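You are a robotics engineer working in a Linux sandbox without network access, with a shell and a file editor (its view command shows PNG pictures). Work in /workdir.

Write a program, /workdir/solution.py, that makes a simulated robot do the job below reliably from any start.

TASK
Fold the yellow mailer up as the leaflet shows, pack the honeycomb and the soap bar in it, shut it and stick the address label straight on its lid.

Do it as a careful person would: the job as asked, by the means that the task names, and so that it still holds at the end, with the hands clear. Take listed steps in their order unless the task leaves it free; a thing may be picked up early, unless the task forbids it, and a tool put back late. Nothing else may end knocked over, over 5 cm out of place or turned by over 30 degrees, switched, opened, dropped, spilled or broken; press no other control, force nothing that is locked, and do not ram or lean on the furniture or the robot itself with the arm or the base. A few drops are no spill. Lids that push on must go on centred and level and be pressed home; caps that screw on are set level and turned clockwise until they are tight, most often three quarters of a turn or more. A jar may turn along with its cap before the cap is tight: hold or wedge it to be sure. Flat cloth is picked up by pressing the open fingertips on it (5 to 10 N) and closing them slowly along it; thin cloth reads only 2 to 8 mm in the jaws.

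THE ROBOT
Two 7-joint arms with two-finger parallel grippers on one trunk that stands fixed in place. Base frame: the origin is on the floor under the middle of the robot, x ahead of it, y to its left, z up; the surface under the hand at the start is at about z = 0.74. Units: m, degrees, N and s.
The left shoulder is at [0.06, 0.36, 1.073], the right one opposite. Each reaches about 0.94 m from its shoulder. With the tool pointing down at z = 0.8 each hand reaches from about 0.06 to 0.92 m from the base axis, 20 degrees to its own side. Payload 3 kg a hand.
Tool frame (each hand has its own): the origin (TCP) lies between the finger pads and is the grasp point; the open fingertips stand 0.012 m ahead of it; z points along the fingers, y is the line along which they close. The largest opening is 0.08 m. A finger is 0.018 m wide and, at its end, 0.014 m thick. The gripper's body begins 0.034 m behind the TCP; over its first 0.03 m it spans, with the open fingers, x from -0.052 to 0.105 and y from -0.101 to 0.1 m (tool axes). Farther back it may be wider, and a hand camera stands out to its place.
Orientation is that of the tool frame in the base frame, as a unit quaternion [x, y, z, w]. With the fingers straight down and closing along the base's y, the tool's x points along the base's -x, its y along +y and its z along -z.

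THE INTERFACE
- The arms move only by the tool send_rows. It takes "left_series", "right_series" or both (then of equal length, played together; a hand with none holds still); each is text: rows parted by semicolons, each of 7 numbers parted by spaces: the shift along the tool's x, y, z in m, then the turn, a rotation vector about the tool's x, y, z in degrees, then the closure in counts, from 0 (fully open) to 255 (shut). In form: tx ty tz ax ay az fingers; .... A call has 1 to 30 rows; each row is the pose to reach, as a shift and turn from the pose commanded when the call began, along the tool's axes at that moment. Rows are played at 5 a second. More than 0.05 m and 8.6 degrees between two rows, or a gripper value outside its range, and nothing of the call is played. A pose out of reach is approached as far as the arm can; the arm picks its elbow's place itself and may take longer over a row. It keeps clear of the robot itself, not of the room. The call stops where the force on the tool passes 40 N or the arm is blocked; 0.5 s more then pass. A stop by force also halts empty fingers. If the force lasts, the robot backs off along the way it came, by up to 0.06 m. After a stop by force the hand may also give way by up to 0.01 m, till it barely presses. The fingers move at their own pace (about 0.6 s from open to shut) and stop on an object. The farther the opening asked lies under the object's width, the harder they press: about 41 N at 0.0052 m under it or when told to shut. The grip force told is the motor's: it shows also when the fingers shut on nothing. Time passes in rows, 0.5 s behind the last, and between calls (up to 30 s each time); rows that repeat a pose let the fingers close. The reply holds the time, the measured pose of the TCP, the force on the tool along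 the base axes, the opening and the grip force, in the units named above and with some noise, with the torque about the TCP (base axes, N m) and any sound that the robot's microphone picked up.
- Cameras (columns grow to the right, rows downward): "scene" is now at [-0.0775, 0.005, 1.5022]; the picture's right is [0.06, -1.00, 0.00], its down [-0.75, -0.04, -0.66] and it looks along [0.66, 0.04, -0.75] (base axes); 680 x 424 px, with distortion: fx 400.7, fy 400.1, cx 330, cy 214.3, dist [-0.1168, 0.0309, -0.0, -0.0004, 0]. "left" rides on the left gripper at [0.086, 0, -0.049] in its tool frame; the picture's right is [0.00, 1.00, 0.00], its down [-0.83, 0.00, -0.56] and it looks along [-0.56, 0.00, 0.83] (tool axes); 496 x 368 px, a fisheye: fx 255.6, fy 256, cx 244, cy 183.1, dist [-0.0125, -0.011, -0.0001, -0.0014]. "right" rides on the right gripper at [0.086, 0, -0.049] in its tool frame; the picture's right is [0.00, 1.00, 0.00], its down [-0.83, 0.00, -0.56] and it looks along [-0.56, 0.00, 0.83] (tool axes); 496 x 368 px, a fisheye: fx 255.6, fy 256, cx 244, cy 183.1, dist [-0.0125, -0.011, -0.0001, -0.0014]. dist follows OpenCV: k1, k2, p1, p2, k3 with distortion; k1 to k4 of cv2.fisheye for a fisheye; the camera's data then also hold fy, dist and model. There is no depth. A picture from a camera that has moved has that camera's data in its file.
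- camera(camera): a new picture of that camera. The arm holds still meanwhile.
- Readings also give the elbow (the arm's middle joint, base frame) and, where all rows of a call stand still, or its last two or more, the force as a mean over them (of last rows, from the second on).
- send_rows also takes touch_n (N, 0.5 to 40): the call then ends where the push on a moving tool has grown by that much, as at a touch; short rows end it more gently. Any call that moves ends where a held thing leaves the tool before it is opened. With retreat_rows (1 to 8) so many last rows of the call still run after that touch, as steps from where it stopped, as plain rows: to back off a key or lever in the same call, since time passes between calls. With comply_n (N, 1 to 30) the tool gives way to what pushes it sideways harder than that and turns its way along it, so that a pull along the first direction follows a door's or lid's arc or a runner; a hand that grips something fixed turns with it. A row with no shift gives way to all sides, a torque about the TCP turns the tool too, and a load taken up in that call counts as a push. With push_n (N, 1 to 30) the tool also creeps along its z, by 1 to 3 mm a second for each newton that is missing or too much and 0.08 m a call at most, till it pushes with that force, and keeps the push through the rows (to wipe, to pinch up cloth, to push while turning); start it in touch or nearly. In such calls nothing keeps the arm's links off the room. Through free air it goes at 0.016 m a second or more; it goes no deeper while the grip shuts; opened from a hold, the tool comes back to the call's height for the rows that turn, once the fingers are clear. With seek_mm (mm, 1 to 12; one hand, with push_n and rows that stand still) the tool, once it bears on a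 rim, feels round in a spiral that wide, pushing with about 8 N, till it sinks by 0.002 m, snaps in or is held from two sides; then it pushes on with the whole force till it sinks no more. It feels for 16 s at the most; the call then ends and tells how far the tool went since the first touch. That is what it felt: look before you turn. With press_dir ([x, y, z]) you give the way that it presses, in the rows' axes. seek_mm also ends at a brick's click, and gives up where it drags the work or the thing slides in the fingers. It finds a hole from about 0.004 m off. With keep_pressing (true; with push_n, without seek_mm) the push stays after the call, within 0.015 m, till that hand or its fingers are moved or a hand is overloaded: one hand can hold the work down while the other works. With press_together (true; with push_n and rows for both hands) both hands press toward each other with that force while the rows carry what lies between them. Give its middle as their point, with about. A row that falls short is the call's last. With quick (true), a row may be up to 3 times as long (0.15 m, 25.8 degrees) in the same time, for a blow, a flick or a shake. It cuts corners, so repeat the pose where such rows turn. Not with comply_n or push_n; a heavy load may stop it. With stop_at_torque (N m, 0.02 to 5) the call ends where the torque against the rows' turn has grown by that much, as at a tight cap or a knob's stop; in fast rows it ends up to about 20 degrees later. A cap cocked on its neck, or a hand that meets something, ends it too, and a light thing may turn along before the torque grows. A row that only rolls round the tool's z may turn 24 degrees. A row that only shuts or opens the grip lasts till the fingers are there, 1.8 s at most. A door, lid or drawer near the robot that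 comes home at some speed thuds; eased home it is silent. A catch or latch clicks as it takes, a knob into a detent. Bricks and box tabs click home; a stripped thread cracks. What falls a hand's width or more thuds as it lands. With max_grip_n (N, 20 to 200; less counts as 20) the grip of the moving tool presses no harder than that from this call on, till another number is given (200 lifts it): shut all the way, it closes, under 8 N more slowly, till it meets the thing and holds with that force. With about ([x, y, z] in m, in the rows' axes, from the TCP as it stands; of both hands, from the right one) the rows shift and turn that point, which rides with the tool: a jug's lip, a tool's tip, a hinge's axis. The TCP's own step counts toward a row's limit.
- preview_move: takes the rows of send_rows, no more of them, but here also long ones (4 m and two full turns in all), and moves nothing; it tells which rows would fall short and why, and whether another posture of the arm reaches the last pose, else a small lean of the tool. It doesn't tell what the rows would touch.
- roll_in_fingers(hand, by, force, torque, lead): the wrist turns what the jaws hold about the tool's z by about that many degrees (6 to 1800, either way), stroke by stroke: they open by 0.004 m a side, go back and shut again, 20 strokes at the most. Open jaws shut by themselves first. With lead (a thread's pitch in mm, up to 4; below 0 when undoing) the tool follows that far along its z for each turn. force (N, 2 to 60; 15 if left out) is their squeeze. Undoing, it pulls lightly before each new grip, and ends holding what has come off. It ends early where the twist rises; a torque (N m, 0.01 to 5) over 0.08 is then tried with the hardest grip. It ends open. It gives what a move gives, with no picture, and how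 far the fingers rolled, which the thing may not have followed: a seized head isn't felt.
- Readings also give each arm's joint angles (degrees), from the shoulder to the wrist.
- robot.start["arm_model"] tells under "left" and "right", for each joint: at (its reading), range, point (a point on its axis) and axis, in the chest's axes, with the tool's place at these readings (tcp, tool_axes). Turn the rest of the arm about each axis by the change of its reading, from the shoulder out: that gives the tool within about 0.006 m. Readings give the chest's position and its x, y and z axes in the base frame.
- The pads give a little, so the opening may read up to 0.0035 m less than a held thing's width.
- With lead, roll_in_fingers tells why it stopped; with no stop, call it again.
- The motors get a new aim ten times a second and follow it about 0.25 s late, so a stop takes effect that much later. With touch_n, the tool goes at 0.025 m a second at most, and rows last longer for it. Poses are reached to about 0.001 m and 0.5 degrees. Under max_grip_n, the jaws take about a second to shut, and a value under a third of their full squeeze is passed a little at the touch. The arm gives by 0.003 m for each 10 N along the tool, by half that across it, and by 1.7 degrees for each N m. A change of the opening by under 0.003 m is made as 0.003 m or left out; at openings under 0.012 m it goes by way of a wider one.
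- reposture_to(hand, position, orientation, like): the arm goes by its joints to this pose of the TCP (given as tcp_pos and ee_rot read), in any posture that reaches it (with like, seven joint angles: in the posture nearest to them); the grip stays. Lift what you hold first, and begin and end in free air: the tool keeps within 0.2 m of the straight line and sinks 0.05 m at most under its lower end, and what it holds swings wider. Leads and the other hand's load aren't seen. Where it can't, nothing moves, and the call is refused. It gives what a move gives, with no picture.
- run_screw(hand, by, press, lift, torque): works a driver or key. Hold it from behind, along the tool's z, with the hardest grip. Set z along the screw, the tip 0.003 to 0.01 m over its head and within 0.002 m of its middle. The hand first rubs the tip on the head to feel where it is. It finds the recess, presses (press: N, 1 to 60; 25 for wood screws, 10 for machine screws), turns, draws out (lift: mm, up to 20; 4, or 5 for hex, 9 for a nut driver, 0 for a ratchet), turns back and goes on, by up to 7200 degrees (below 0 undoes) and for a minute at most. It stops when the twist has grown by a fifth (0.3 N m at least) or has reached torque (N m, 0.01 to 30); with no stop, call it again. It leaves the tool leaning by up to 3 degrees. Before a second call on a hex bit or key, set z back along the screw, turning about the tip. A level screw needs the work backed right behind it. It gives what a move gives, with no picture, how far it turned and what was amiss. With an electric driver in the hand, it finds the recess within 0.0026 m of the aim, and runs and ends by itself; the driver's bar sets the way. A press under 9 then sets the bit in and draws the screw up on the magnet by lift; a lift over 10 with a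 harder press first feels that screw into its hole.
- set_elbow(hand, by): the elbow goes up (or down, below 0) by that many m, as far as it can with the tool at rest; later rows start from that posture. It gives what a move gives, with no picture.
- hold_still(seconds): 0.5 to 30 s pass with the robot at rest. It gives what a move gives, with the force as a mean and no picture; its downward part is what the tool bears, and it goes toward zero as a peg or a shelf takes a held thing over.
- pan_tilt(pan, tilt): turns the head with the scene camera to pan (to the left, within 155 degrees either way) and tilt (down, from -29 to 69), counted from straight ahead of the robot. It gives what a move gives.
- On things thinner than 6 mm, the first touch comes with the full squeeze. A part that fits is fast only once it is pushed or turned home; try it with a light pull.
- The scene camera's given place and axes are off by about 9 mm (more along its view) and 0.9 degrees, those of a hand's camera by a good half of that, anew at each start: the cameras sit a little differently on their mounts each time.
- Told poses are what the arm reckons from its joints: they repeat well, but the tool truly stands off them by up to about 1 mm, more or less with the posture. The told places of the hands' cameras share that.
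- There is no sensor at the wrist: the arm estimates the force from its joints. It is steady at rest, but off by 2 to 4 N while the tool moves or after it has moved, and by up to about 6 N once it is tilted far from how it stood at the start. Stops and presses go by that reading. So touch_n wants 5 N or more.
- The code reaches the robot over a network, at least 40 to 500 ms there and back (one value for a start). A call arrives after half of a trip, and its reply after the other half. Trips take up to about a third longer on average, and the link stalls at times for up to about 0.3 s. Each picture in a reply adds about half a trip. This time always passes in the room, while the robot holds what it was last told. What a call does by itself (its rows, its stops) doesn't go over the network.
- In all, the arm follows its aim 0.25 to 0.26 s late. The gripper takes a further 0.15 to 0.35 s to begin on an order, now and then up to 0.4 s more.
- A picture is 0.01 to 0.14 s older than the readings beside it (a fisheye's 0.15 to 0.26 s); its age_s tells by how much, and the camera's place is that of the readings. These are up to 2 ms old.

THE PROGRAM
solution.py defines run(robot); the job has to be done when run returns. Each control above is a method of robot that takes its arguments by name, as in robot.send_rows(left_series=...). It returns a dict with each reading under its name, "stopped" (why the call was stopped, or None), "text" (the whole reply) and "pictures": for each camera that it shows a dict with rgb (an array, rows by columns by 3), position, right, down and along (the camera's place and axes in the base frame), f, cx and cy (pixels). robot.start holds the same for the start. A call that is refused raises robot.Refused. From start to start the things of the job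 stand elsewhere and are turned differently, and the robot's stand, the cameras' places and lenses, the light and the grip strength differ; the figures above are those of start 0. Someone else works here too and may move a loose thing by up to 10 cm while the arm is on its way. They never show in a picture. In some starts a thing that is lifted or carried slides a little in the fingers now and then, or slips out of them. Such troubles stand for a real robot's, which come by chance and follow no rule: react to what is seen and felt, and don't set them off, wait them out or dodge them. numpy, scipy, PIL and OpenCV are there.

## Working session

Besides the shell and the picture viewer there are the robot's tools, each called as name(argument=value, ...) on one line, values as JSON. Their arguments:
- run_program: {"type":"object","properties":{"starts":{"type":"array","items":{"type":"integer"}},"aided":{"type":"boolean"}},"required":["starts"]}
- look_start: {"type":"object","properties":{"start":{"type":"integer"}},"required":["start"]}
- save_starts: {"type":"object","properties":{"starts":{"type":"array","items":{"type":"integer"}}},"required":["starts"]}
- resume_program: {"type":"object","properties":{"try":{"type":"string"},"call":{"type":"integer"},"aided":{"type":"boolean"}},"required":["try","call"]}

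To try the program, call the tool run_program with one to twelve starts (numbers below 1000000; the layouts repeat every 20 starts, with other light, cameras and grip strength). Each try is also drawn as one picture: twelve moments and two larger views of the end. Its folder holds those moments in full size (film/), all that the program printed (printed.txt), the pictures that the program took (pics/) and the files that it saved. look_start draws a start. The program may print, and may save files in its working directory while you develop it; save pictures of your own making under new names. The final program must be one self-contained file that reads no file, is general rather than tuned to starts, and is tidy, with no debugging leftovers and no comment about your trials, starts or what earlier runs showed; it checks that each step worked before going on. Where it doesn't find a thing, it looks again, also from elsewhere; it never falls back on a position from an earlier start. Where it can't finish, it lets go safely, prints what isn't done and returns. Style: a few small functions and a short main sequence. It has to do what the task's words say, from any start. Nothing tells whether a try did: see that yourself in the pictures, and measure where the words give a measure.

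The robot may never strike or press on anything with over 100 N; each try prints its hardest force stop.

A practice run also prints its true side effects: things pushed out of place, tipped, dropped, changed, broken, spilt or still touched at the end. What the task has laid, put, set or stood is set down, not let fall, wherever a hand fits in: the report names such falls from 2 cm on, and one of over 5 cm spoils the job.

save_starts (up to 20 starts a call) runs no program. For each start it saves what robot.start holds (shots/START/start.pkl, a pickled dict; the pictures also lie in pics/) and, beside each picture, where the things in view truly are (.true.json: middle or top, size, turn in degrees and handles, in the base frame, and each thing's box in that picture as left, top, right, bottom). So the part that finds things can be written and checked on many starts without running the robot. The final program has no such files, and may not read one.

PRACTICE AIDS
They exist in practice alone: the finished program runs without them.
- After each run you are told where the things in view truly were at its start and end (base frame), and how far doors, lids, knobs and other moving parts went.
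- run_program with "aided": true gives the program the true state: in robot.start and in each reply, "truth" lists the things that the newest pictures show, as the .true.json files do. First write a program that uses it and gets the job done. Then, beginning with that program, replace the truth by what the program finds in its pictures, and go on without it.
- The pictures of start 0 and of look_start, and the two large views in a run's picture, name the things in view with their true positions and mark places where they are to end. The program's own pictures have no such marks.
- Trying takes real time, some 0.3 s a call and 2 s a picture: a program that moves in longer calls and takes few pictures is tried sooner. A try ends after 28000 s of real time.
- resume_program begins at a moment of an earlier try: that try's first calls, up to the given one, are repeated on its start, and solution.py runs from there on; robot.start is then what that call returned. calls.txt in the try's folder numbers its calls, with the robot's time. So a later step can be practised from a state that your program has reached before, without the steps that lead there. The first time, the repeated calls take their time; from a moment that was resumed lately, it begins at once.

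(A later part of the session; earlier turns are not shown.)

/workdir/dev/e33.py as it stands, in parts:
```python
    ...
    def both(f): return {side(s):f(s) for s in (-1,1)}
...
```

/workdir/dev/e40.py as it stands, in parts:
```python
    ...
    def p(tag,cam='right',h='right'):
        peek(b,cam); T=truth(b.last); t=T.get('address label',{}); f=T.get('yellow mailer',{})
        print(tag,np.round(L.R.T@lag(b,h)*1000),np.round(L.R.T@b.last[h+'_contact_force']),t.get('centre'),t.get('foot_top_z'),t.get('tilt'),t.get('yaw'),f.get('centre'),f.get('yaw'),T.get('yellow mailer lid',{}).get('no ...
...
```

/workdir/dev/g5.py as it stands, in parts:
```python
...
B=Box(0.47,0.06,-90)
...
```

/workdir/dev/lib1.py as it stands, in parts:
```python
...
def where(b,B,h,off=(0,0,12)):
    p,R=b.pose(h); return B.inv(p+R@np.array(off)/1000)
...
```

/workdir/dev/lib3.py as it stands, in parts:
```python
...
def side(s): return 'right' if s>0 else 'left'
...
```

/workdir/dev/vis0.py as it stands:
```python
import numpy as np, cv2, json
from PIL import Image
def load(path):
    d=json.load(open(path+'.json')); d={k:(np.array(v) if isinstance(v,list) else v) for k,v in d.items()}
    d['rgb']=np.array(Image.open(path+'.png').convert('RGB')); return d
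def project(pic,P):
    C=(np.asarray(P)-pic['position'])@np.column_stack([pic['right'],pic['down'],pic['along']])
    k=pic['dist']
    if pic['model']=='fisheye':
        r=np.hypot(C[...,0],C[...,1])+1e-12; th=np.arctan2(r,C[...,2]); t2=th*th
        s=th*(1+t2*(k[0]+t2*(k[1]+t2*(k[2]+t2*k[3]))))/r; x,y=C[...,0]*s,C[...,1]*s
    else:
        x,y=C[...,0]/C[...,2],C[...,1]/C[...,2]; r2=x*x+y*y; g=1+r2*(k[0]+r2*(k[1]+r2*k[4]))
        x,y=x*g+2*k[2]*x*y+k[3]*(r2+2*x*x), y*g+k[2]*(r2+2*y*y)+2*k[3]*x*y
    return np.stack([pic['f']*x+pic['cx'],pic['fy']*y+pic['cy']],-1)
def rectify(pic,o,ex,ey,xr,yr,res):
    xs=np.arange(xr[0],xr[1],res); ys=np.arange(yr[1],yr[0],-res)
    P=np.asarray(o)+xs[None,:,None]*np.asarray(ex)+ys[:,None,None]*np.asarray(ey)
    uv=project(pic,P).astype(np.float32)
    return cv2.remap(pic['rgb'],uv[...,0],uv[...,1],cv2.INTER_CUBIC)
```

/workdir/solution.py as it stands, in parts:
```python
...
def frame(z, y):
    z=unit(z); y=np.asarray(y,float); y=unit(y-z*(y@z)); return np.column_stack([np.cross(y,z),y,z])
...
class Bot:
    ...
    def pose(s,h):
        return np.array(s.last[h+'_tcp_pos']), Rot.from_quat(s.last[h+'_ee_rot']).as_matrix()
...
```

View /workdir/start0/pics/000_scene.png

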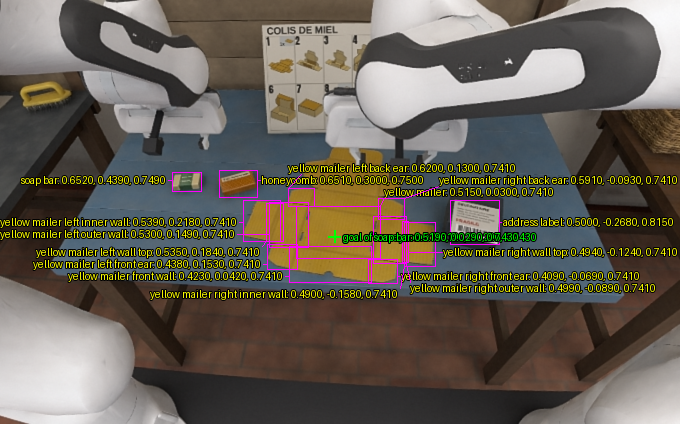

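View /workdir/runs/071_start0/film.png

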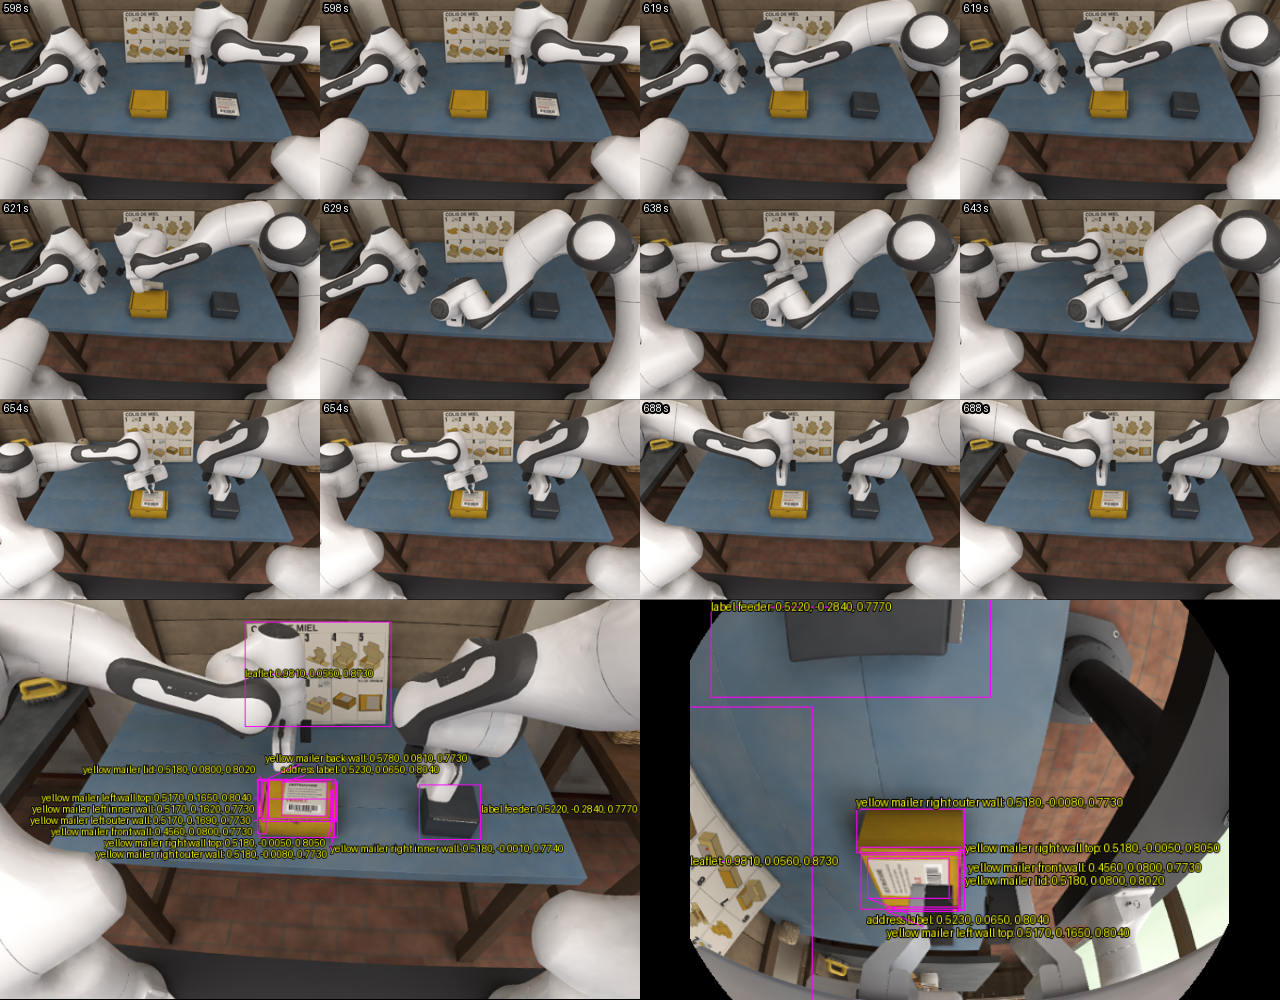

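```bash
cd /workdir; python3 - <<'E'
import cv2,numpy as np,glob
I=[cv2.resize(cv2.imread(glob.glob('shots/%d/pics/*scene.png'%i)[0]),(408,254)) for i in range(20)]
for i,m in enumerate(I): cv2.putText(m,str(i),(5,245),0,.8,(0,0,255),2)
cv2.imwrite('/tmp/all.png',np.vstack([np.hstack(I[i:i+4]) for i in range(0,20,4)]))
E
cat shots/0/pics/*scene*.true.json | python3 -c "
import json,sys
d=json.load(sys.stdin)
for t in d['things']:
    if 'mailer ' in t['name'] and 'front wall' not in t['name']: continue
    print(t)
print([k for k in d if k!='things'])"
```

```text
{'name': 'yellow mailer', 'centre': [0.515, 0.03, 0.741], 'size': [0.176, 0.123, 0.003], 'yaw': -97.0, 'tilt': 0, 'foot_top_z': [0.74, 0.743], 'box': [296, 206, 380, 258]}
{'name': 'honeycomb', 'centre': [0.651, 0.3, 0.75], 'size': [0.088, 0.055, 0.021], 'yaw': 115.0, 'tilt': 0, 'foot_top_z': [0.74, 0.761], 'box': [219, 170, 257, 197]}
{'name': 'soap bar', 'centre': [0.652, 0.439, 0.749], 'size': [0.07, 0.045, 0.018], 'yaw': 99.0, 'tilt': 0, 'foot_top_z': [0.74, 0.758], 'box': [172, 172, 201, 191]}
{'name': 'address label', 'centre': [0.5, -0.268, 0.815], 'size': [0.1, 0.1, 0.0], 'yaw': -104.0, 'tilt': 0, 'foot_top_z': [0.814, 0.816], 'box': [450, 200, 499, 244]}
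{'name': 'yellow mailer front wall', 'centre': [0.423, 0.042, 0.741], 'moves': 'turns', 'axis': [0.13, 0.99, 0.0], 'pivot': [0.454, 0.038, 0.741], 'now': 0.0, 'shut_open': [90.0, 0.0], 'box': [289, 246, 371, 282]}
['time_s']
```

View /tmp/all.png

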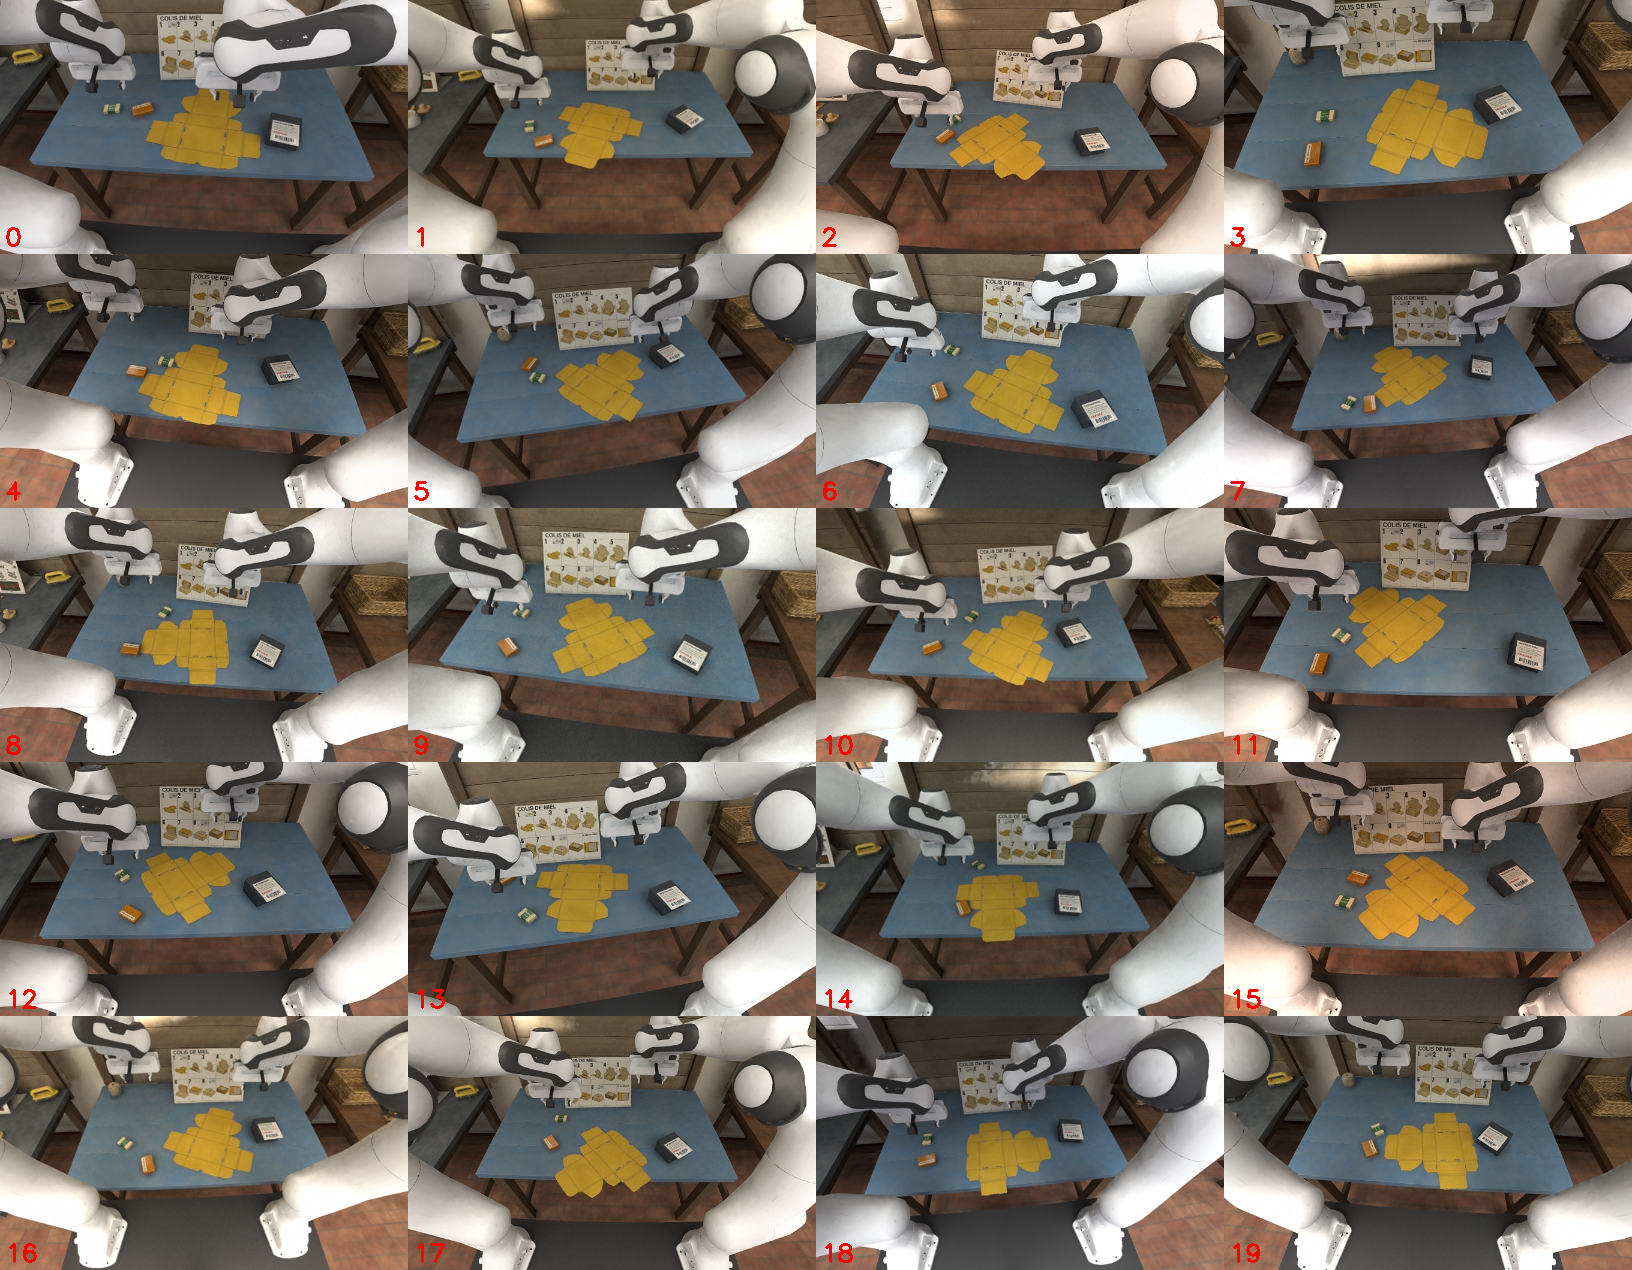

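```bash
cd /workdir
cat > /tmp/c1.py <<'E'
exec(open('/workdir/dev/vis0.py').read())
import glob,pickle
st=pickle.load(open('shots/0/start.pkl','rb')); print({k:(v if k!='rgb' else v.shape) for k,v in st['pictures']['left'].items()})
def loc(t,u,v,w):
    c=np.array(t['centre']); a=np.radians(t['yaw']); return np.array([c[0]+u*np.cos(a)-v*np.sin(a),c[1]+u*np.sin(a)+v*np.cos(a),w])
for i in range(20):
    f=glob.glob('shots/%d/pics/*scene.png'%i)[0][:-4]; p=load(f); T={t['name']:t for t in json.load(open(f+'.true.json'))['things']}
    im=p['rgb'].astype(float)+8
    tv=rectify(p,(0,0,.74),(1,0,0),(0,1,0),(.2,1.0),(-.6,.6),.004).astype(float)+8
    bl=tv[(tv[...,2]>tv[...,0]*1.1)]; ref=np.median(bl,0)
    def col(P,r=2):
        u,v=project(p,P).astype(int); c=np.median(im[v-r:v+r+1,u-r:u+r+1].reshape(-1,3),0)/ref; return '%5.2f %5.2f %4.1f'%(np.log(c[0]/c[2]),np.log(c[0]/c[1]),c[1])
    q=np.log(bl[:,0]/bl[:,2]/ref[0]*ref[2])
    print('%2d'%i,ref.astype(int),'sd %.2f'%q.std(),'| card',col(loc(T['yellow mailer'],0,0,.743)),'| honey',col(loc(T['honeycomb'],0,0,.755),4) if 'honeycomb' in T else '','| label',col(loc(T['address label'],0,0,.815),5),'| feeder',col(loc(T['address label'],0,.075,.815)),'z',T['yellow mailer']['foot_top_z'],[n for n in T if 'mailer' not in n and n not in('honeycomb','soap bar','address label')],T['soap bar']['size'],T.get('honeycomb',{}).get('size'))
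E
python3 /tmp/c1.py
```

```text
{'position': array([0.4399, 0.3435, 1.0386]), 'right': array([ 3.4e-03,  1.0e+00, -3.0e-04]), 'down': array([ 0.8269, -0.0027,  0.5623]), 'along': array([ 0.5623, -0.0022, -0.8269]), 'f': 255.6, 'cx': 244.0, 'cy': 183.1, 'fy': 256.0, 'dist': array([-0.0125, -0.011 , -0.0001, -0.0014]), 'model': 'fisheye', 'age_s': 0.243, 'rgb': (368, 496, 3)}
 0 [ 80  95 107] sd 0.05 | card  1.55  0.41  1.4 | honey  1.77  0.68  0.9 | label  0.40  0.23  1.7 | feeder  0.39  0.22  1.5 z [0.74, 0.743] [] [0.07, 0.045, 0.018] [0.088, 0.055, 0.021]
 1 [ 87 100 105] sd 0.04 | card  1.62  0.40  1.4 | honey  0.82  0.36  1.5 | label  0.41  0.23  1.7 | feeder  0.24  0.16  0.6 z [0.74, 0.743] [] [0.07, 0.045, 0.018] [0.088, 0.055, 0.021]
 2 [ 96 106 112] sd 0.03 | card  1.60  0.41  1.4 | honey  1.47  0.59  1.0 | label  0.42  0.24  1.7 | feeder  0.23  0.14  0.6 z [0.74, 0.743] ['label feeder'] [0.07, 0.045, 0.018] [0.088, 0.055, 0.021]
 3 [ 84  98 106] sd 0.05 | card  1.56  0.41  1.5 | honey  1.49  0.61  0.9 | label  0.40  0.21  1.7 | feeder  0.20  0.14  0.6 z [0.74, 0.743] ['label feeder'] [0.07, 0.045, 0.018] [0.088, 0.055, 0.021]
 4 [ 78  92 100] sd 0.05 | card  1.57  0.41  1.8 | honey  1.03  0.49  1.5 | label  0.42  0.25  1.7 | feeder  0.25  0.17  0.5 z [0.74, 0.743] ['label feeder'] [0.07, 0.045, 0.018] [0.088, 0.055, 0.021]
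 5 [ 83  99 112] sd 0.05 | card  1.54  0.39  1.4 | honey  2.39  0.67  0.8 | label  0.43  0.24  1.6 | feeder  0.24  0.16  0.5 z [0.74, 0.743] ['label feeder'] [0.07, 0.045, 0.018] [0.088, 0.055, 0.021]
 6 [ 90 110 123] sd 0.06 | card  1.61  0.40  1.4 | honey  1.34  0.58  1.1 | label  0.40  0.23  1.8 | feeder  0.21  0.16  0.6 z [0.74, 0.743] [] [0.07, 0.045, 0.018] [0.088, 0.055, 0.021]
 7 [ 81  94 106] sd 0.06 | card  1.60  0.41  1.4 | honey  0.92  0.45  1.4 | label  0.40  0.21  1.6 | feeder  0.09  0.04  0.9 z [0.74, 0.743] ['label feeder'] [0.07, 0.045, 0.018] [0.088, 0.055, 0.021]
 8 [ 90 107 117] sd 0.05 | card  1.65  0.41  1.4 | honey  0.93  0.44  1.2 | label  0.40  0.23  1.7 | feeder  0.18  0.14  0.6 z [0.74, 0.743] ['label feeder'] [0.07, 0.045, 0.018] [0.088, 0.055, 0.021]
 9 [ 93 113 122] sd 0.05 | card  1.52  0.41  1.4 | honey  0.77  0.40  1.4 | label  0.38  0.22  1.8 | feeder  0.20  0.14  0.7 z [0.74, 0.743] ['label feeder'] [0.07, 0.045, 0.018] [0.088, 0.055, 0.021]
10 [ 90 106 113] sd 0.05 | card  1.58  0.40  1.6 | honey  0.67  0.36  1.3 | label  0.39  0.22  1.8 | feeder  0.23  0.16  0.6 z [0.74, 0.743] ['label feeder'] [0.07, 0.045, 0.018] [0.088, 0.055, 0.021]
11 [ 91 102 109] sd 0.04 | card  1.66  0.41  1.4 | honey  2.33  0.66  0.9 | label  0.40  0.21  1.7 | feeder  0.23  0.15  0.6 z [0.74, 0.743] [] [0.07, 0.045, 0.018] [0.088, 0.055, 0.021]
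12 [ 87 103 114] sd 0.05 | card  1.61  0.43  1.3 | honey  2.06  0.65  1.0 | label  0.45  0.27  1.7 | feeder  0.22  0.15  0.6 z [0.74, 0.743] ['label feeder'] [0.07, 0.045, 0.018] [0.088, 0.055, 0.021]
13 [ 87 105 116] sd 0.05 | card  1.57  0.42  1.3 | honey  0.30  0.19  1.8 | label  0.39  0.21  1.9 | feeder  0.23  0.16  0.6 z [0.74, 0.743] ['label feeder'] [0.07, 0.045, 0.018] [0.088, 0.055, 0.021]
14 [ 76  93 103] sd 0.05 | card  1.59  0.41  1.4 | honey  1.96  0.64  1.0 | label  0.43  0.25  1.8 | feeder  0.23  0.15  0.6 z [0.74, 0.743] ['label feeder'] [0.07, 0.045, 0.018] [0.088, 0.055, 0.021]
15 [ 92 100 104] sd 0.02 | card  1.63  0.45  1.4 | honey  1.71  0.66  0.9 | label  0.40  0.24  1.4 | feeder  0.42  0.24  1.3 z [0.74, 0.743] ['label feeder'] [0.07, 0.045, 0.018] [0.088, 0.055, 0.021]
16 [101 117 122] sd 0.04 | card  1.63  0.41  1.4 | honey  1.32  0.57  1.1 | label  0.38  0.22  1.6 | feeder  0.17  0.12  0.6 z [0.74, 0.743] ['label feeder'] [0.07, 0.045, 0.018] [0.088, 0.055, 0.021]
17 [ 84  99 106] sd 0.05 | card  1.58  0.42  1.4 | honey  1.06  0.52  1.3 | label  0.39  0.22  1.9 | feeder  0.23  0.16  0.6 z [0.74, 0.743] ['label feeder'] [0.07, 0.045, 0.018] [0.088, 0.055, 0.021]
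18 [71 85 97] sd 0.06 | card  1.59  0.39  1.7 | honey  0.91  0.46  1.4 | label  0.39  0.21  1.8 | feeder  0.05  0.04  0.8 z [0.74, 0.743] [] [0.07, 0.045, 0.018] [0.088, 0.055, 0.021]
19 [ 83  99 110] sd 0.05 | card  1.54  0.40  1.5 | honey  1.15  0.54  1.2 | label  0.42  0.22  1.8 | feeder  0.23  0.14  0.6 z [0.74, 0.743] ['label feeder'] [0.07, 0.045, 0.018] [0.088, 0.055, 0.021]
```

```bash
mkdir -p /workdir/src; cd /workdir; cat > src/a_base.py <<'E'
"""Folds the mailer, packs the honeycomb and the soap bar, shuts the lid and labels it.

Lengths are in mm and angles in degrees. The mailer's frame has its origin on the table under
the middle of its base, u to the right, v toward the lid and w up. Hand poses are written for
the right hand; the left hand plays them mirrored, so +u is always the hand's own side.
"""
import cv2
import numpy as np
from scipy import ndimage
from scipy.optimize import least_squares
from scipy.spatial.transform import Rotation

TABLE = 740
U, V, W = np.eye(3)


class Trouble(Exception):
    """A step did not work."""


def need(condition, what):
    if not condition:
        raise Trouble(what)


# ---------------------------------------------------------------- geometry

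def sin(angle):
    return np.sin(np.radians(angle))


def cos(angle):
    return np.cos(np.radians(angle))


def length(vector):
    return np.linalg.norm(vector)


def wrap(angle, period=360):
    return (angle + period / 2) % period - period / 2


def turn(axis, angle=1):
    return Rotation.from_rotvec(np.multiply(axis, angle), degrees=True).as_matrix()


def turn_vector(start, end):
    return Rotation.from_matrix(start.T @ end).as_rotvec(degrees=True)


def span(start, end, step):
    """Values from behind start up to end, at most step apart."""
    return np.linspace(start, end, int(np.ceil(abs(end - start) / step)) + 1)[1:]


class Pose:
    """A place p with axes R; for a hand also the gap between its jaws (None: as it is)."""

    def __init__(self, p=(0, 0, 0), R=np.eye(3), gap=None):
        self.p, self.R, self.gap = np.array(p, float), R, gap

    def __mul__(self, other):
        return Pose(self.points(other.p), self.R @ other.R, other.gap)

    def points(self, points):
        return np.asarray(points) @ self.R.T + self.p

    def inverse(self):
        return Pose(-self.R.T @ self.p, self.R.T)

    def moved(self, u=0, v=0, w=0):
        return Pose(self.p + (u, v, w), self.R, self.gap)

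    def jaws(self, gap):
        return Pose(self.p, self.R, gap)

    def mirrored(self, side):
        return Pose(self.p * (side, 1, 1), np.diag([side, 1, 1]) @ self.R @ np.diag([1, side, 1]), self.gap)

    @property
    def yaw(self):
        return np.degrees(np.arctan2(self.R[1, 0], self.R[0, 0]))


def on_table(x, y, yaw=-90, height=0):
    return Pose((x, y, TABLE + height), turn(W, yaw))


def hinged(point, axis, angle):
    """The motion that turns things about a line."""
    return Pose(point - turn(axis, angle) @ point, turn(axis, angle))


def leaning(toward=0, lean=0):
    """Tool axes of a hand that points down and leans, camera first, toward a bearing."""
    return turn(W, toward) @ turn(V, lean) @ turn(U, 180)


def astride(slope=90, lean=0):
    """Tool axes for jaws astride a card that rises at slope from a crease along u, toward -v."""
    return turn(U, 90 - slope) @ leaning(0, lean)


def tip(point, axes, gap=None, spot=(0, 0, 12)):
    """The pose that has a spot of the tool, by default the middle of its tips, at point."""
    return Pose(point - axes @ spot, axes, gap)


E
cat > src/b_sight.py <<'E'
# ---------------------------------------------------------------- shapes

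def slab(outline, top, foot=0):
    return np.array([(u, v, w) for w in (foot, top) for u, v in outline], float)


def oblong(u0, u1, v0, v1):
    return [(u0, v0), (u1, v0), (u1, v1), (u0, v1)]


def block(size):
    return [slab(oblong(-size[0] / 2, size[0] / 2, -size[1] / 2, size[1] / 2), size[2])]


# panel: the panel it hangs on, a point and the direction of its crease, its outline when flat
PANELS = {
    'base': (None, (0, 0), U, oblong(-88.5, 88.5, -61.5, 61.5)),
    'front': ('base', (0, -61.5), -U, oblong(-85, 85, -123.5, -61.5)),
    'back': ('base', (0, 61.5), U, oblong(-85, 85, 61.5, 124)),
    'lid': ('back', (0, 124), U, oblong(-77, 77, 124, 244)),
    'tuck': ('lid', (0, 244), U, [(-72, 244), (72, 244), (72, 287), (60, 299), (-60, 299), (-72, 287)]),
}
SIDE_PANELS = {
    'front ear': ('front', 85, [(85, -65), (142, -65), (142, -105), (117, -119), (85, -120)]),
    'back ear': ('back', 85, [(85, 65), (142, 65), (142, 106), (117, 120), (85, 121)]),
    'wing': ('lid', 77, [(77, 126), (100, 137), (118, 157), (131, 178), (131, 218), (77, 236)]),
    'outer wall': ('base', 88.5, oblong(88.5, 151.5, -62.5, 62.5)),
    'rim': ('{} outer wall', 151.5, oblong(151.5, 158.5, -59, 59)),
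    'inner wall': ('{} rim', 158.5, oblong(158.5, 218, -57.5, 57.5)),
}
for _name, _side in (('left', -1), ('right', 1)):
    PANELS.update({f'{_name} {panel}': (parent.format(_name), (_side * u, 0), -_side * V, np.multiply(outline, (_side, 1)))
                   for panel, (parent, u, outline) in SIDE_PANELS.items()})
GOODS = {'honeycomb': (88, 55, 21), 'soap bar': (70, 45, 18)}
LABEL_HEIGHT = 75


def mailer(folds):
    """The corners of each panel of the mailer, given the angles of its creases."""
    poses = {None: Pose()}
    for name, (parent, crease, axis, _) in PANELS.items():
        poses[name] = poses[parent] * hinged(np.array([*crease, 1.5]), axis, folds.get(name, 0))
    return [poses[name].points(slab(panel[3], 3)) for name, panel in PANELS.items()]


# ---------------------------------------------------------------- sight

def pixels(picture, rays):
    """Where rays, in the camera's axes, fall in its picture."""
    k, ahead = picture['dist'], np.maximum(rays[..., 2], 1)
    aside = np.hypot(rays[..., 0], rays[..., 1]) + 1e-9
    if picture['model'] == 'fisheye':
        r, terms = np.arctan2(aside, ahead), k[:4]
    else:
        r, terms = aside / ahead, (k[0], k[1], k[4])
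    scale = r * np.polyval([*terms[::-1], 1], np.minimum(r * r, 2)) / aside
    return ((picture['f'] * scale * rays[..., 0] + picture['cx']).astype(np.float32),
            (picture['fy'] * scale * rays[..., 1] + picture['cy']).astype(np.float32))


def distance_to(mask):
    return cv2.distanceTransform(np.uint8(~mask), cv2.DIST_L2, cv2.DIST_MASK_PRECISE)


class View:
    """A picture laid on a level plane as a map of 1 mm cells, with its cells sorted by colour."""

    def __init__(self, picture, mount, middle, reach, height=0):
        axes = np.column_stack([picture[axis] for axis in ('right', 'down', 'along')])
        self.eye, self.level = Pose(1000 * np.array(picture['position']), axes) * mount, TABLE + height
        self.corner = np.round(middle[:2]) - reach
        self.x, self.y = np.meshgrid(*(start + np.arange(2 * reach) for start in self.corner))
        rays = self.eye.inverse().points(np.dstack([self.x, self.y, np.full_like(self.x, self.level)]))
        rgb = cv2.remap(cv2.GaussianBlur(np.float32(picture['rgb']), (0, 0), 0.6), *pixels(picture, rays), cv2.INTER_LINEAR)
        rgb = np.where(rgb.min(2, keepdims=True) > 0, rgb, 0) + 8
        self.sort(rgb)

    def sort(self, rgb):
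        """Colours are taken relative to the table top, the bluest large area in sight."""
        lit = rgb[::4, ::4][rgb[::4, ::4, 1] > 45]
        need(len(lit) > 100, 'the table is out of sight')
        blueness = np.log(lit[:, 2] / lit[:, 0])
        r, g, b = np.moveaxis(rgb / np.median(lit[blueness > np.percentile(blueness, 95) - 0.12], 0), 2, 0)
        warm, red = np.log(r / b), np.log(r / g)
        self.table = (warm < 0.13) & (red < 0.08) & (g > 0.35) & (g < 1.45)
        self.card = (warm > 1.15) & (red < 0.53) & (g > 0.4)
        self.orange = (warm > 1.3) & (red > 0.56) & (g > 0.4)
        self.green = (red < -0.02) & (warm - red > 0.25)
        self.pale = (warm > 0.28) & (warm < 0.85) & (g > 1.25)
        self.dark = (warm < 0.4) & (g > 0.2) & (g < 0.8)
        self.colours = warm, red, g

    def cells(self, points, mount=Pose()):
        """Where points show on the map, if the camera sits off by mount."""
        rays = (self.eye * mount.inverse() * self.eye.inverse()).points(points) - self.eye.p
        return self.eye.p[:2] + rays[:, :2] * (self.level - self.eye.p[2]) / rays[:, 2:] - self.corner

    def shadow(self, solids, mount=Pose()):
        """The cells that convex solids cover."""
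        mask = np.zeros(self.x.shape, np.uint8)
        for solid in solids:
            cv2.fillConvexPoly(mask, cv2.convexHull(np.int32(np.round(self.cells(solid, mount)))), 1)
        return mask > 0


def read(image, cells, outside=0):
    return ndimage.map_coordinates(image, cells.T[::-1], order=1, cval=outside)


class Outline:
    """The border between a thing's cells and its background in a view."""

    def __init__(self, view, thing, background):
        self.view, self.thing, self.background = view, thing, background
        self.to_thing, self.to_background = distance_to(thing), distance_to(background)

    def search(self, solids, guess, turns):
        """The pose (x, y, yaw) at which solids cover the most of the thing, and the share that fits."""
        field = cv2.resize(np.float32(self.thing) - self.background, None, fx=0.25, fy=0.25, interpolation=cv2.INTER_AREA)
        best = (-np.inf, None)
        for yaw in guess[2] + np.array(turns):
            shadow = self.view.shadow([on_table(*guess[:2], yaw).points(solid) for solid in solids])
            shape = np.float32(shadow) * 2 - (distance_to(shadow) < 10)
            shape = cv2.resize(shape, field.shape, interpolation=cv2.INTER_AREA)
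            left, top, width, height = cv2.boundingRect(np.uint8(shape != 0))
            score = cv2.filter2D(field, -1, shape[top:top + height, left:left + width], borderType=cv2.BORDER_CONSTANT)
            _, peak, _, cell = cv2.minMaxLoc(score / np.abs(shape).sum())
            shift = 4 * (np.array(cell) - (left + width // 2, top + height // 2))
            best = max(best, (peak, (*(guess[:2] + shift), yaw)))
        return np.array(best[1]), best[0]

    def errors(self, solids, mount, slack):
        """A function that tells how far points of the solids' silhouette lie off the border."""
        cells, shadow = self.view.cells(np.vstack(solids), mount), np.float32(self.view.shadow(solids, mount))
        picks, first = [], 0
        for solid in solids:
            ring = first + cv2.convexHull(np.float32(cells[first:first + len(solid)]), returnPoints=False).ravel()
            picks += [(i, j, t) for i, j in zip(ring, np.roll(ring, -1))
                      for t in np.arange(4, length(cells[j] - cells[i]) - 4, 4) / length(cells[j] - cells[i])]
            first += len(solid)
        i, j, t = (np.array(column) for column in zip(*picks))
        spots, along = cells[i] + t[:, None] * (cells[j] - cells[i]), cells[j] - cells[i]
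        outward = along[:, ::-1] * (1, -1) / np.linalg.norm(along, axis=1, keepdims=True)
        keep = (read(shadow, spots + 3 * outward) + read(shadow, spots + 8 * outward) == 0) & (
            read(self.to_thing + self.to_background, spots, 999) < slack)
        i, j, t, offset = i[keep], j[keep], t[keep, None], self.to_thing - self.to_background

        def errors(solids, mount):
            cells = self.view.cells(np.vstack(solids), mount)
            return read(offset, cells[i] + t * (cells[j] - cells[i])) / 2
        return errors


def fit(outlines, model, start, spread):
    """Fits model(values), which gives solids and a camera mount for each outline, to the outlines.

    Returns the values and the errors that are left in each outline."""
    values = start = np.array(start, float)
    for slack in (30, 16, 10, 10):
        solids, mounts = model(values)
        gauges = [outline.errors(solids, mount, slack) for outline, mount in zip(outlines, mounts)]

        def errors(values):
            solids, mounts = model(values)
            return [gauge(solids, mount) for gauge, mount in zip(gauges, mounts)]

        def slopes(values):
            return np.column_stack([(misfit(values + d) - misfit(values - d)) / (2 * d.sum()) for d in np.diag(spread) / 100])

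        def misfit(values):
            return np.concatenate([*errors(values), 2 * (values - start) / spread])
        values = least_squares(misfit, values, slopes, loss='cauchy', f_scale=slack / 10, x_scale=spread, max_nfev=12).x
    return values, errors(values)


def locate(outline, shape, guess, turns, loose=()):
    """Finds shape(*loose values) near guess. Returns (x, y, yaw, *loose values) and the share that fits."""
    def model(values):
        return [on_table(*values[:3]).points(solid) for solid in shape(*values[3:])], [Pose()]
    rough, share = outline.search(shape(*loose), np.array(guess, float), turns)
    values, _ = fit([outline], model, [*rough, *loose], [30, 30, 10] + [30] * len(loose))
    return values, share


E
cat > dev/t1.py <<'E'
exec(open('/workdir/src/a_base.py').read()); exec(open('/workdir/src/b_sight.py').read())
import pickle,json,glob,time,sys
def paint(v,solids=None,k=3):
    im=np.zeros(v.x.shape+(3,),np.uint8)
    for m,c in ((v.dark,(70,70,70)),(v.table,(160,90,40)),(v.pale,(255,255,255)),(v.card,(0,220,220)),(v.orange,(0,90,255)),(v.green,(0,255,0))): im[m]=c
    if solids is not None:
        s=v.shadow(solids); im[s&(distance_to(~s)<=k*.6)]=(255,0,255)
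    return cv2.resize(im,None,fx=1/k,fy=1/k,interpolation=cv2.INTER_AREA).transpose(1,0,2)[::-1,::-1].copy()
def grid(I,cols,path='/tmp/m.png'):
    I=list(I)
    while len(I)%cols: I.append(np.zeros_like(I[0]))
    cv2.imwrite(path,np.vstack([np.hstack(I[i:i+cols]) for i in range(0,len(I),cols)]))
if __name__=='__main__':
    I=[]
    for i in range(20):
        st=pickle.load(open('shots/%d/start.pkl'%i,'rb')); T={t['name']:t for t in json.load(open(glob.glob('shots/%d/pics/*scene*.true.json'%i)[0]))['things']}
        t0=time.time(); v=View(st['pictures']['scene'],Pose(),(600,50),550)
        o=Outline(v,v.card,v.table); x,sh=locate(o,lambda:mailer({}),(600,50,0),range(0,360,10))
        m=T['yellow mailer']; print(i,np.round(x[:2]-np.array(m['centre'][:2])*1000,1),round(wrap(x[2]-m['yaw']),1),round(sh,2),round(time.time()-t0,1))
        I.append(paint(v,[on_table(*x).points(s) for s in mailer({})],3.6))
    grid(I,5)
E
python3 dev/t1.py
```

```text
0 [17.2  1.6] -1.9 0.83 0.7
1 [13.8 -8.4] -0.6 0.85 0.7
2 [-15.6   8.2] -0.5 0.83 0.7
3 [-21.   19.5] 1.4 0.83 0.7
4 [ 9.6 -3.8] 0.3 0.88 0.7
5 [  7.7 -16.6] 0.3 0.83 0.7
6 [-2.9  6.7] 0.4 0.9 0.6
7 [-5. 11.] 1.8 0.85 0.6
8 [-12.3  -2.2] -0.0 0.84 0.6
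9 [-1.2 25.2] -0.7 0.83 0.7
10 [-11.4  10.5] 0.7 0.82 0.7
11 [-16.7   7.3] 0.3 0.89 0.6
12 [-1.8  1.5] 1.2 0.89 0.6
13 [-7.2 14.6] 0.8 0.88 0.6
14 [26.9 14.8] -0.9 0.86 0.6
15 [12.4  8.5] 1.2 0.87 0.7
16 [-3.3  5.6] 0.6 0.87 0.6
17 [3.5 7.8] 0.4 0.87 0.6
18 [-1.7  6.1] -0.3 0.87 0.6
19 [13.7  9. ] 2.0 0.83 0.7
```

View /tmp/m.png

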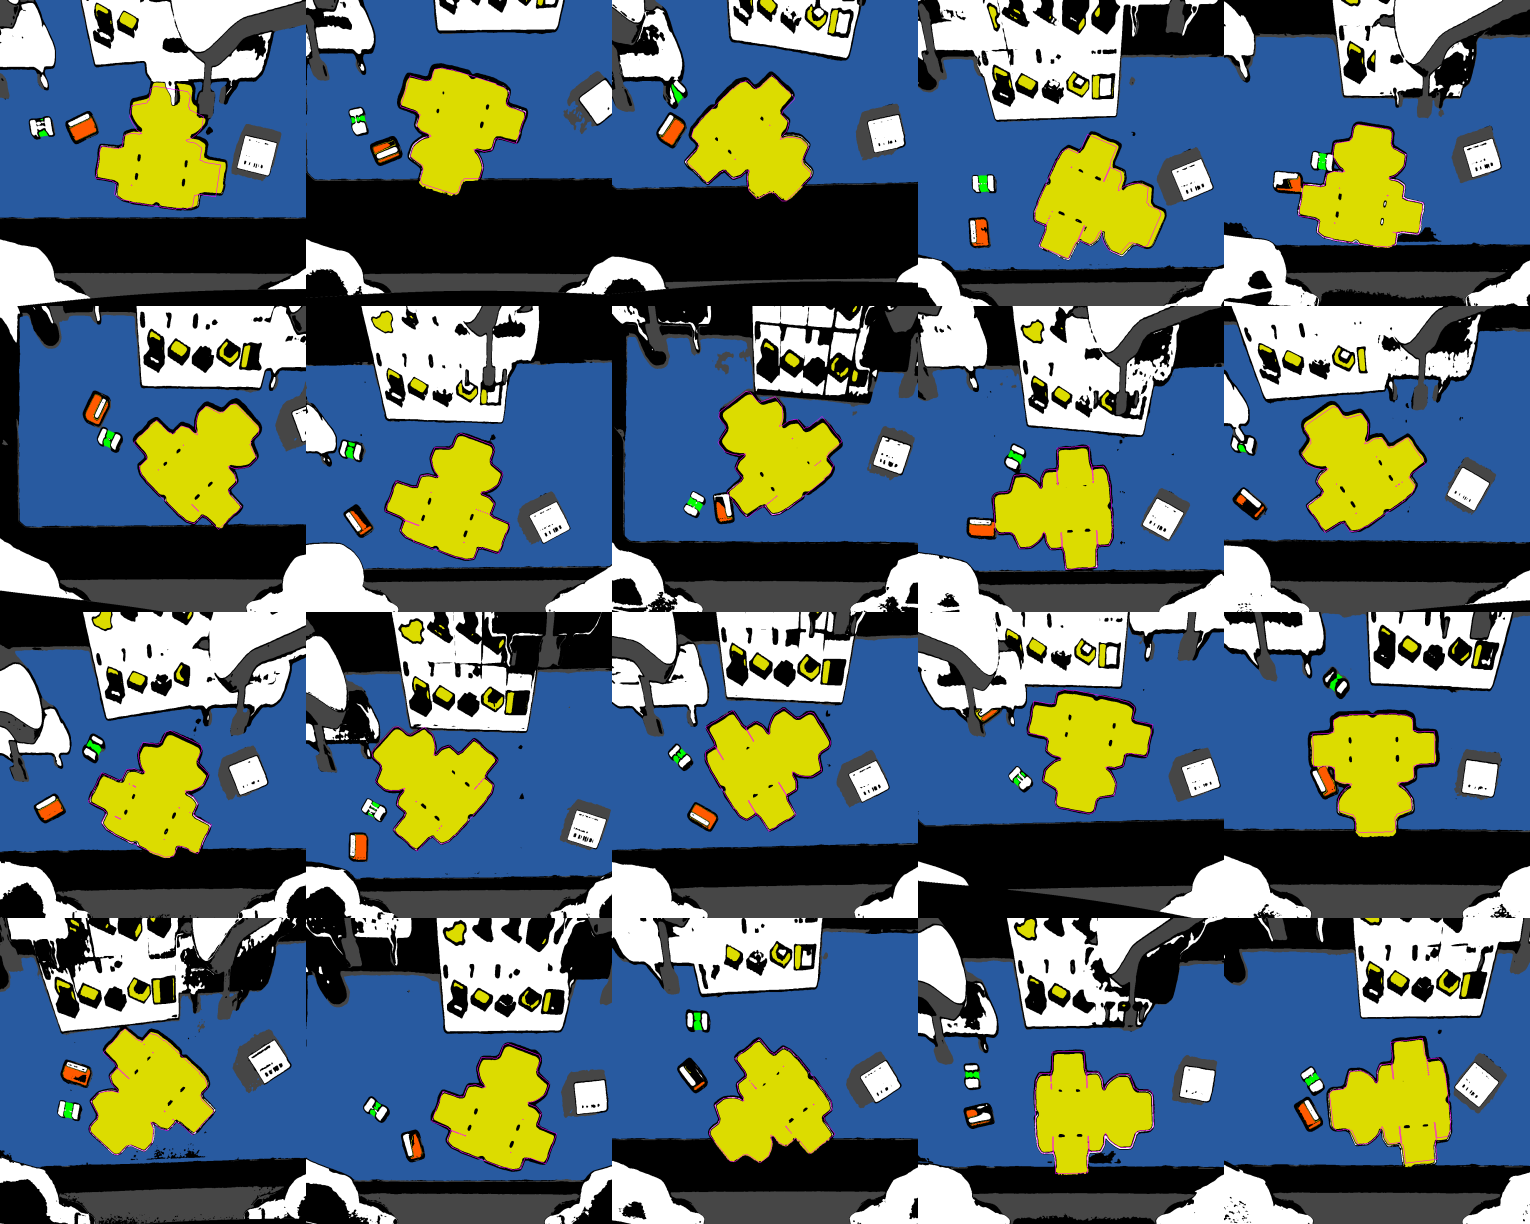

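```bash
cd /workdir; cat > src/c_rig.py <<'E'
# ---------------------------------------------------------------- arms

ELBOW_HEIGHT = 1.04
ELBOW_OUT = [-70, 85, 90, 135, -60, 60, -40]


class Arm:
    """One arm. Its poses are given in the rig's frame, mirrored for the left arm."""

    def __init__(self, rig, name):
        self.rig, self.name, self.side = rig, name, 1 if name == 'right' else -1
        self.aim, self.low_elbow = self.measured().jaws(self.opening), True

    def reading(self, what):
        return np.array(self.rig.reply[f'{self.name}_{what}'])

    def measured(self):
        return Pose(1000 * self.reading('tcp_pos'), Rotation.from_quat(self.reading('ee_rot')).as_matrix())

    def sync(self):
        self.aim = self.measured().jaws(self.aim.gap)

    def world(self, pose):
        return self.rig.frame * pose.mirrored(self.side)

    def local(self, pose):
        return (self.rig.frame.inverse() * pose).mirrored(self.side)

    @property
    def here(self):
        return self.local(self.aim)

    @property
    def lag(self):
        """How far the hand is pushed off its aim: about 1 mm for every 3 N."""
        return self.local(self.measured()).p - self.here.p

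    @property
    def opening(self):
        return 1000 * self.reading('opening')

    def rows(self, poses, step, turn_step):
        """Poses in the base frame, cut into rows."""
        rows = [self.aim]
        for goal in poses:
            last, twist = rows[-1], turn_vector(rows[-1].R, goal.R)
            count = max(1, np.ceil(length(goal.p - last.p) / step), np.ceil(length(twist) / turn_step))
            rows += [Pose(last.p + share * (goal.p - last.p), last.R @ turn(twist, share), last.gap if goal.gap is None else goal.gap)
                     for share in np.arange(1, count + 1) / count]
        return rows[1:]

    def series(self, rows):
        steps = [self.aim.inverse() * row for row in rows]
        return '; '.join(' '.join(f'{number:.5f}' for number in (*step.p / 1000, *turn_vector(np.eye(3), step.R)))
                         + f' {np.clip(255 * (1 - step.gap / 80), 0, 255):.0f}' for step in steps)

    def go(self, *poses, **options):
        return self.rig.go({self: poses}, **options)

    def jaws(self, gap, rows=4, **options):
        self.go(*[self.here.jaws(gap)] * rows, **options)

    def feel(self, goal, give, step=2):
        """Creeps toward goal until the hand lags by give. Tells whether it met something."""
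        start = self.here
        for share in span(0, 1, step / length(goal.p - start.p)):
            self.go(Pose(start.p + share * (goal.p - start.p), goal.R))
            if self.lag @ (start.p - goal.p) > give * length(goal.p - start.p):
                return True
        return False

    def near_lock(self):
        """With the elbow high the wrist gets nearly straight, and its joints then run to their limits."""
        return self.reading('joint angles')[5] < 60

    def set_elbow(self, height=ELBOW_HEIGHT):
        by = float(height - self.reading('elbow')[2])
        if abs(by) > 0.02:
            self.rig.reply = self.rig.robot.set_elbow(hand=self.name, by=by)

    def swing_to(self, pose, like=ELBOW_OUT):
        """Goes to a pose by the joints, through free air. Tells whether the arm can."""
        goal = self.world(pose)
        try:
            self.rig.reply = self.rig.robot.reposture_to(
                hand=self.name, position=(goal.p / 1000).tolist(), like=list(like),
                orientation=Rotation.from_matrix(goal.R).as_quat().tolist())
        except self.rig.robot.Refused:
            return False
        self.sync()
        return not self.rig.reply['stopped']


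class Rig:
    """The robot, and the frame in which its hands work."""

    def __init__(self, robot):
        self.robot, self.reply, self.frame, self.clicks = robot, robot.start, on_table(0, 0), 0
        self.arms = self.left, self.right = Arm(self, 'left'), Arm(self, 'right')
        self.mounts = dict.fromkeys(('scene', 'left', 'right'), Pose())

    def other(self, arm):
        return self.left if arm is self.right else self.right

    def wait(self, seconds):
        self.reply = self.robot.hold_still(seconds=seconds)

    def picture(self, camera):
        self.wait(0.5)
        return self.robot.camera(camera=camera)['pictures'][camera]

    def view(self, camera, middle, reach, height=0):
        return View(self.picture(camera), self.mounts[camera], middle, reach, height)

    def go(self, paths, step=40, turn_step=8, **options):
        """Plays a list of poses for one arm or for both."""
        rows = {arm: arm.rows([arm.world(pose) for pose in poses], step, turn_step) for arm, poses in paths.items()}
        count = max(map(len, rows.values()))
        rows = {arm: own + own[-1:] * (count - len(own)) for arm, own in rows.items()}
        done = 0
        while done < count:
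            end = done + 1
            while end < min(count, done + 24) and all(
                    length(turn_vector(arm.aim.R, own[end].R)) < (23 if arm.near_lock() else 46) for arm, own in rows.items()):
                end += 1
            self.send({arm: own[done:end] for arm, own in rows.items()}, options)
            done = end

    def send(self, rows, options):
        """One call. A stop because something slid out of the jaws is made up for; any other is trouble."""
        aims = {arm: rows[arm][-1] if arm in rows else arm.aim for arm in self.arms}
        self.reply = self.robot.send_rows(**{f'{arm.name}_series': arm.series(own) for arm, own in rows.items()}, **options)
        text, stopped = self.reply['text'], self.reply['stopped']
        self.clicks += sum(line.count('click') for line in text.splitlines() if 'heard' in line)
        for arm in self.arms:
            arm.aim = aims[arm]
            if stopped or f'{arm.name} hand out of reach' in text:
                arm.sync()
        need('short by' not in text, 'a pose is out of reach')
        if stopped:
            need('left the tool' in stopped, f'the arm was stopped: {stopped}')
            rest = {arm: [aims[arm]] for arm in self.arms}
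            for arm, own in rows.items():
                rest[arm] = own[np.argmin([length(row.p - arm.aim.p) + length(turn_vector(row.R, arm.aim.R)) for row in own]):]
            return self.go({arm: [arm.local(pose) for pose in poses] for arm, poses in rest.items()}, step=10)
        for arm in rows:
            if arm.low_elbow and arm.near_lock() and arm.reading('elbow')[2] > ELBOW_HEIGHT + 0.035:
                arm.set_elbow()


E
grep -h -o "stopped[^/]*" runs/04[5-9]*/printed.txt runs/05*/printed.txt | sort | uniq -c | sort -rn | head -8; grep -h "short by" runs/04*/printed.txt | head -3 | cut -c1-400
cat > dev/s1.py <<'E'
import pickle
def run(robot):
    rig=Rig(robot); out={}
    def pic(tag,cam):
        rig.wait(.5); r=robot.camera(camera=cam); out[tag]=(r['pictures'][cam],r['truth']); return {t['name']:t for t in r['truth']}
    rig.reply=robot.pan_tilt(pan=0,tilt=52)
    for arm in rig.arms:
        arm.go(arm.here.moved(w=max(0,330-arm.here.p[2])))
        print(arm.swing_to(tip((520,420,330),leaning())),arm.reading('joint angles'),arm.reading('elbow'))
    T=pic('scene','scene'); m=T['yellow mailer']; B=on_table(m['centre'][0]*1000,m['centre'][1]*1000,m['yaw'])
    mid=B.points((0,60,0))
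    for arm in rig.arms:
        rig.frame=on_table(*mid[:2])
        for i,a in enumerate((-70,-10,50)):
            arm.go(tip((105*cos(a),105*sin(a),280),leaning(a))); pic('%s%d'%(arm.name,i),arm.name)
        for n in (('honeycomb','soap bar') if arm is rig.left else ('address label',)):
            t=T[n]; rig.frame=on_table(t['centre'][0]*1000,t['centre'][1]*1000,-90,t['foot_top_z'][1]*1000-740)
            arm.go(tip((0,0,200),leaning(-20)),tip((-10,0,110),leaning(-20))); pic(n,arm.name); arm.go(arm.here.moved(w=100))
        rig.frame=on_table(0,0); arm.go(tip((520,420,330),leaning()))
    pickle.dump(out,open('survey.pkl','wb'))
E
cat src/a_base.py src/b_sight.py src/c_rig.py dev/s1.py > solution.py
```

```text
      2 stopped in row 5 (right hand): the held thing left the tool; the commanded pose is now the measured one
      2 stopped in row 1 (left hand): the held thing left the tool; the commanded pose is now the measured one
      1 stopped in row 7 (right hand): the held thing left the tool; the commanded pose is now the measured one
      1 stopped in row 7 (right hand): the force on the tool passed its limit at 47 N (the readings are from after the stop); the commanded pose is now the measured one
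      1 stopped in row 6 (right hand): the force on the tool passed its limit at 50 N (the readings are from after the stop); the commanded pose is now the measured one
      1 stopped in row 6 (right hand): the force on the tool passed its limit at 46 N (the readings are from after the stop); the commanded pose is now the measured one
      1 stopped in row 6 (right hand): the force on the tool passed its limit at 44 N (the readings are from after the stop); the commanded pose is now the measured one
      1 stopped in row 6 (right hand): the force on the tool passed its limit at 42 N (the readings are from after the stop); the commanded pose is now the measured one
      ! left hand out of reach, approached as far as the arm can: row 4 (row 4: the arm would meet the robot's body; short by 0.017 m and 0.0 degrees)
      ! left hand out of reach, approached as far as the arm can: row 1 (row 1: the arm would meet the robot's body; short by 0.028 m and 0.0 degrees)
      ! left hand out of reach, approached as far as the arm can: row 1 (row 1: the arm would meet the robot's body; short by 0.038 m and 0.0 degrees)
```

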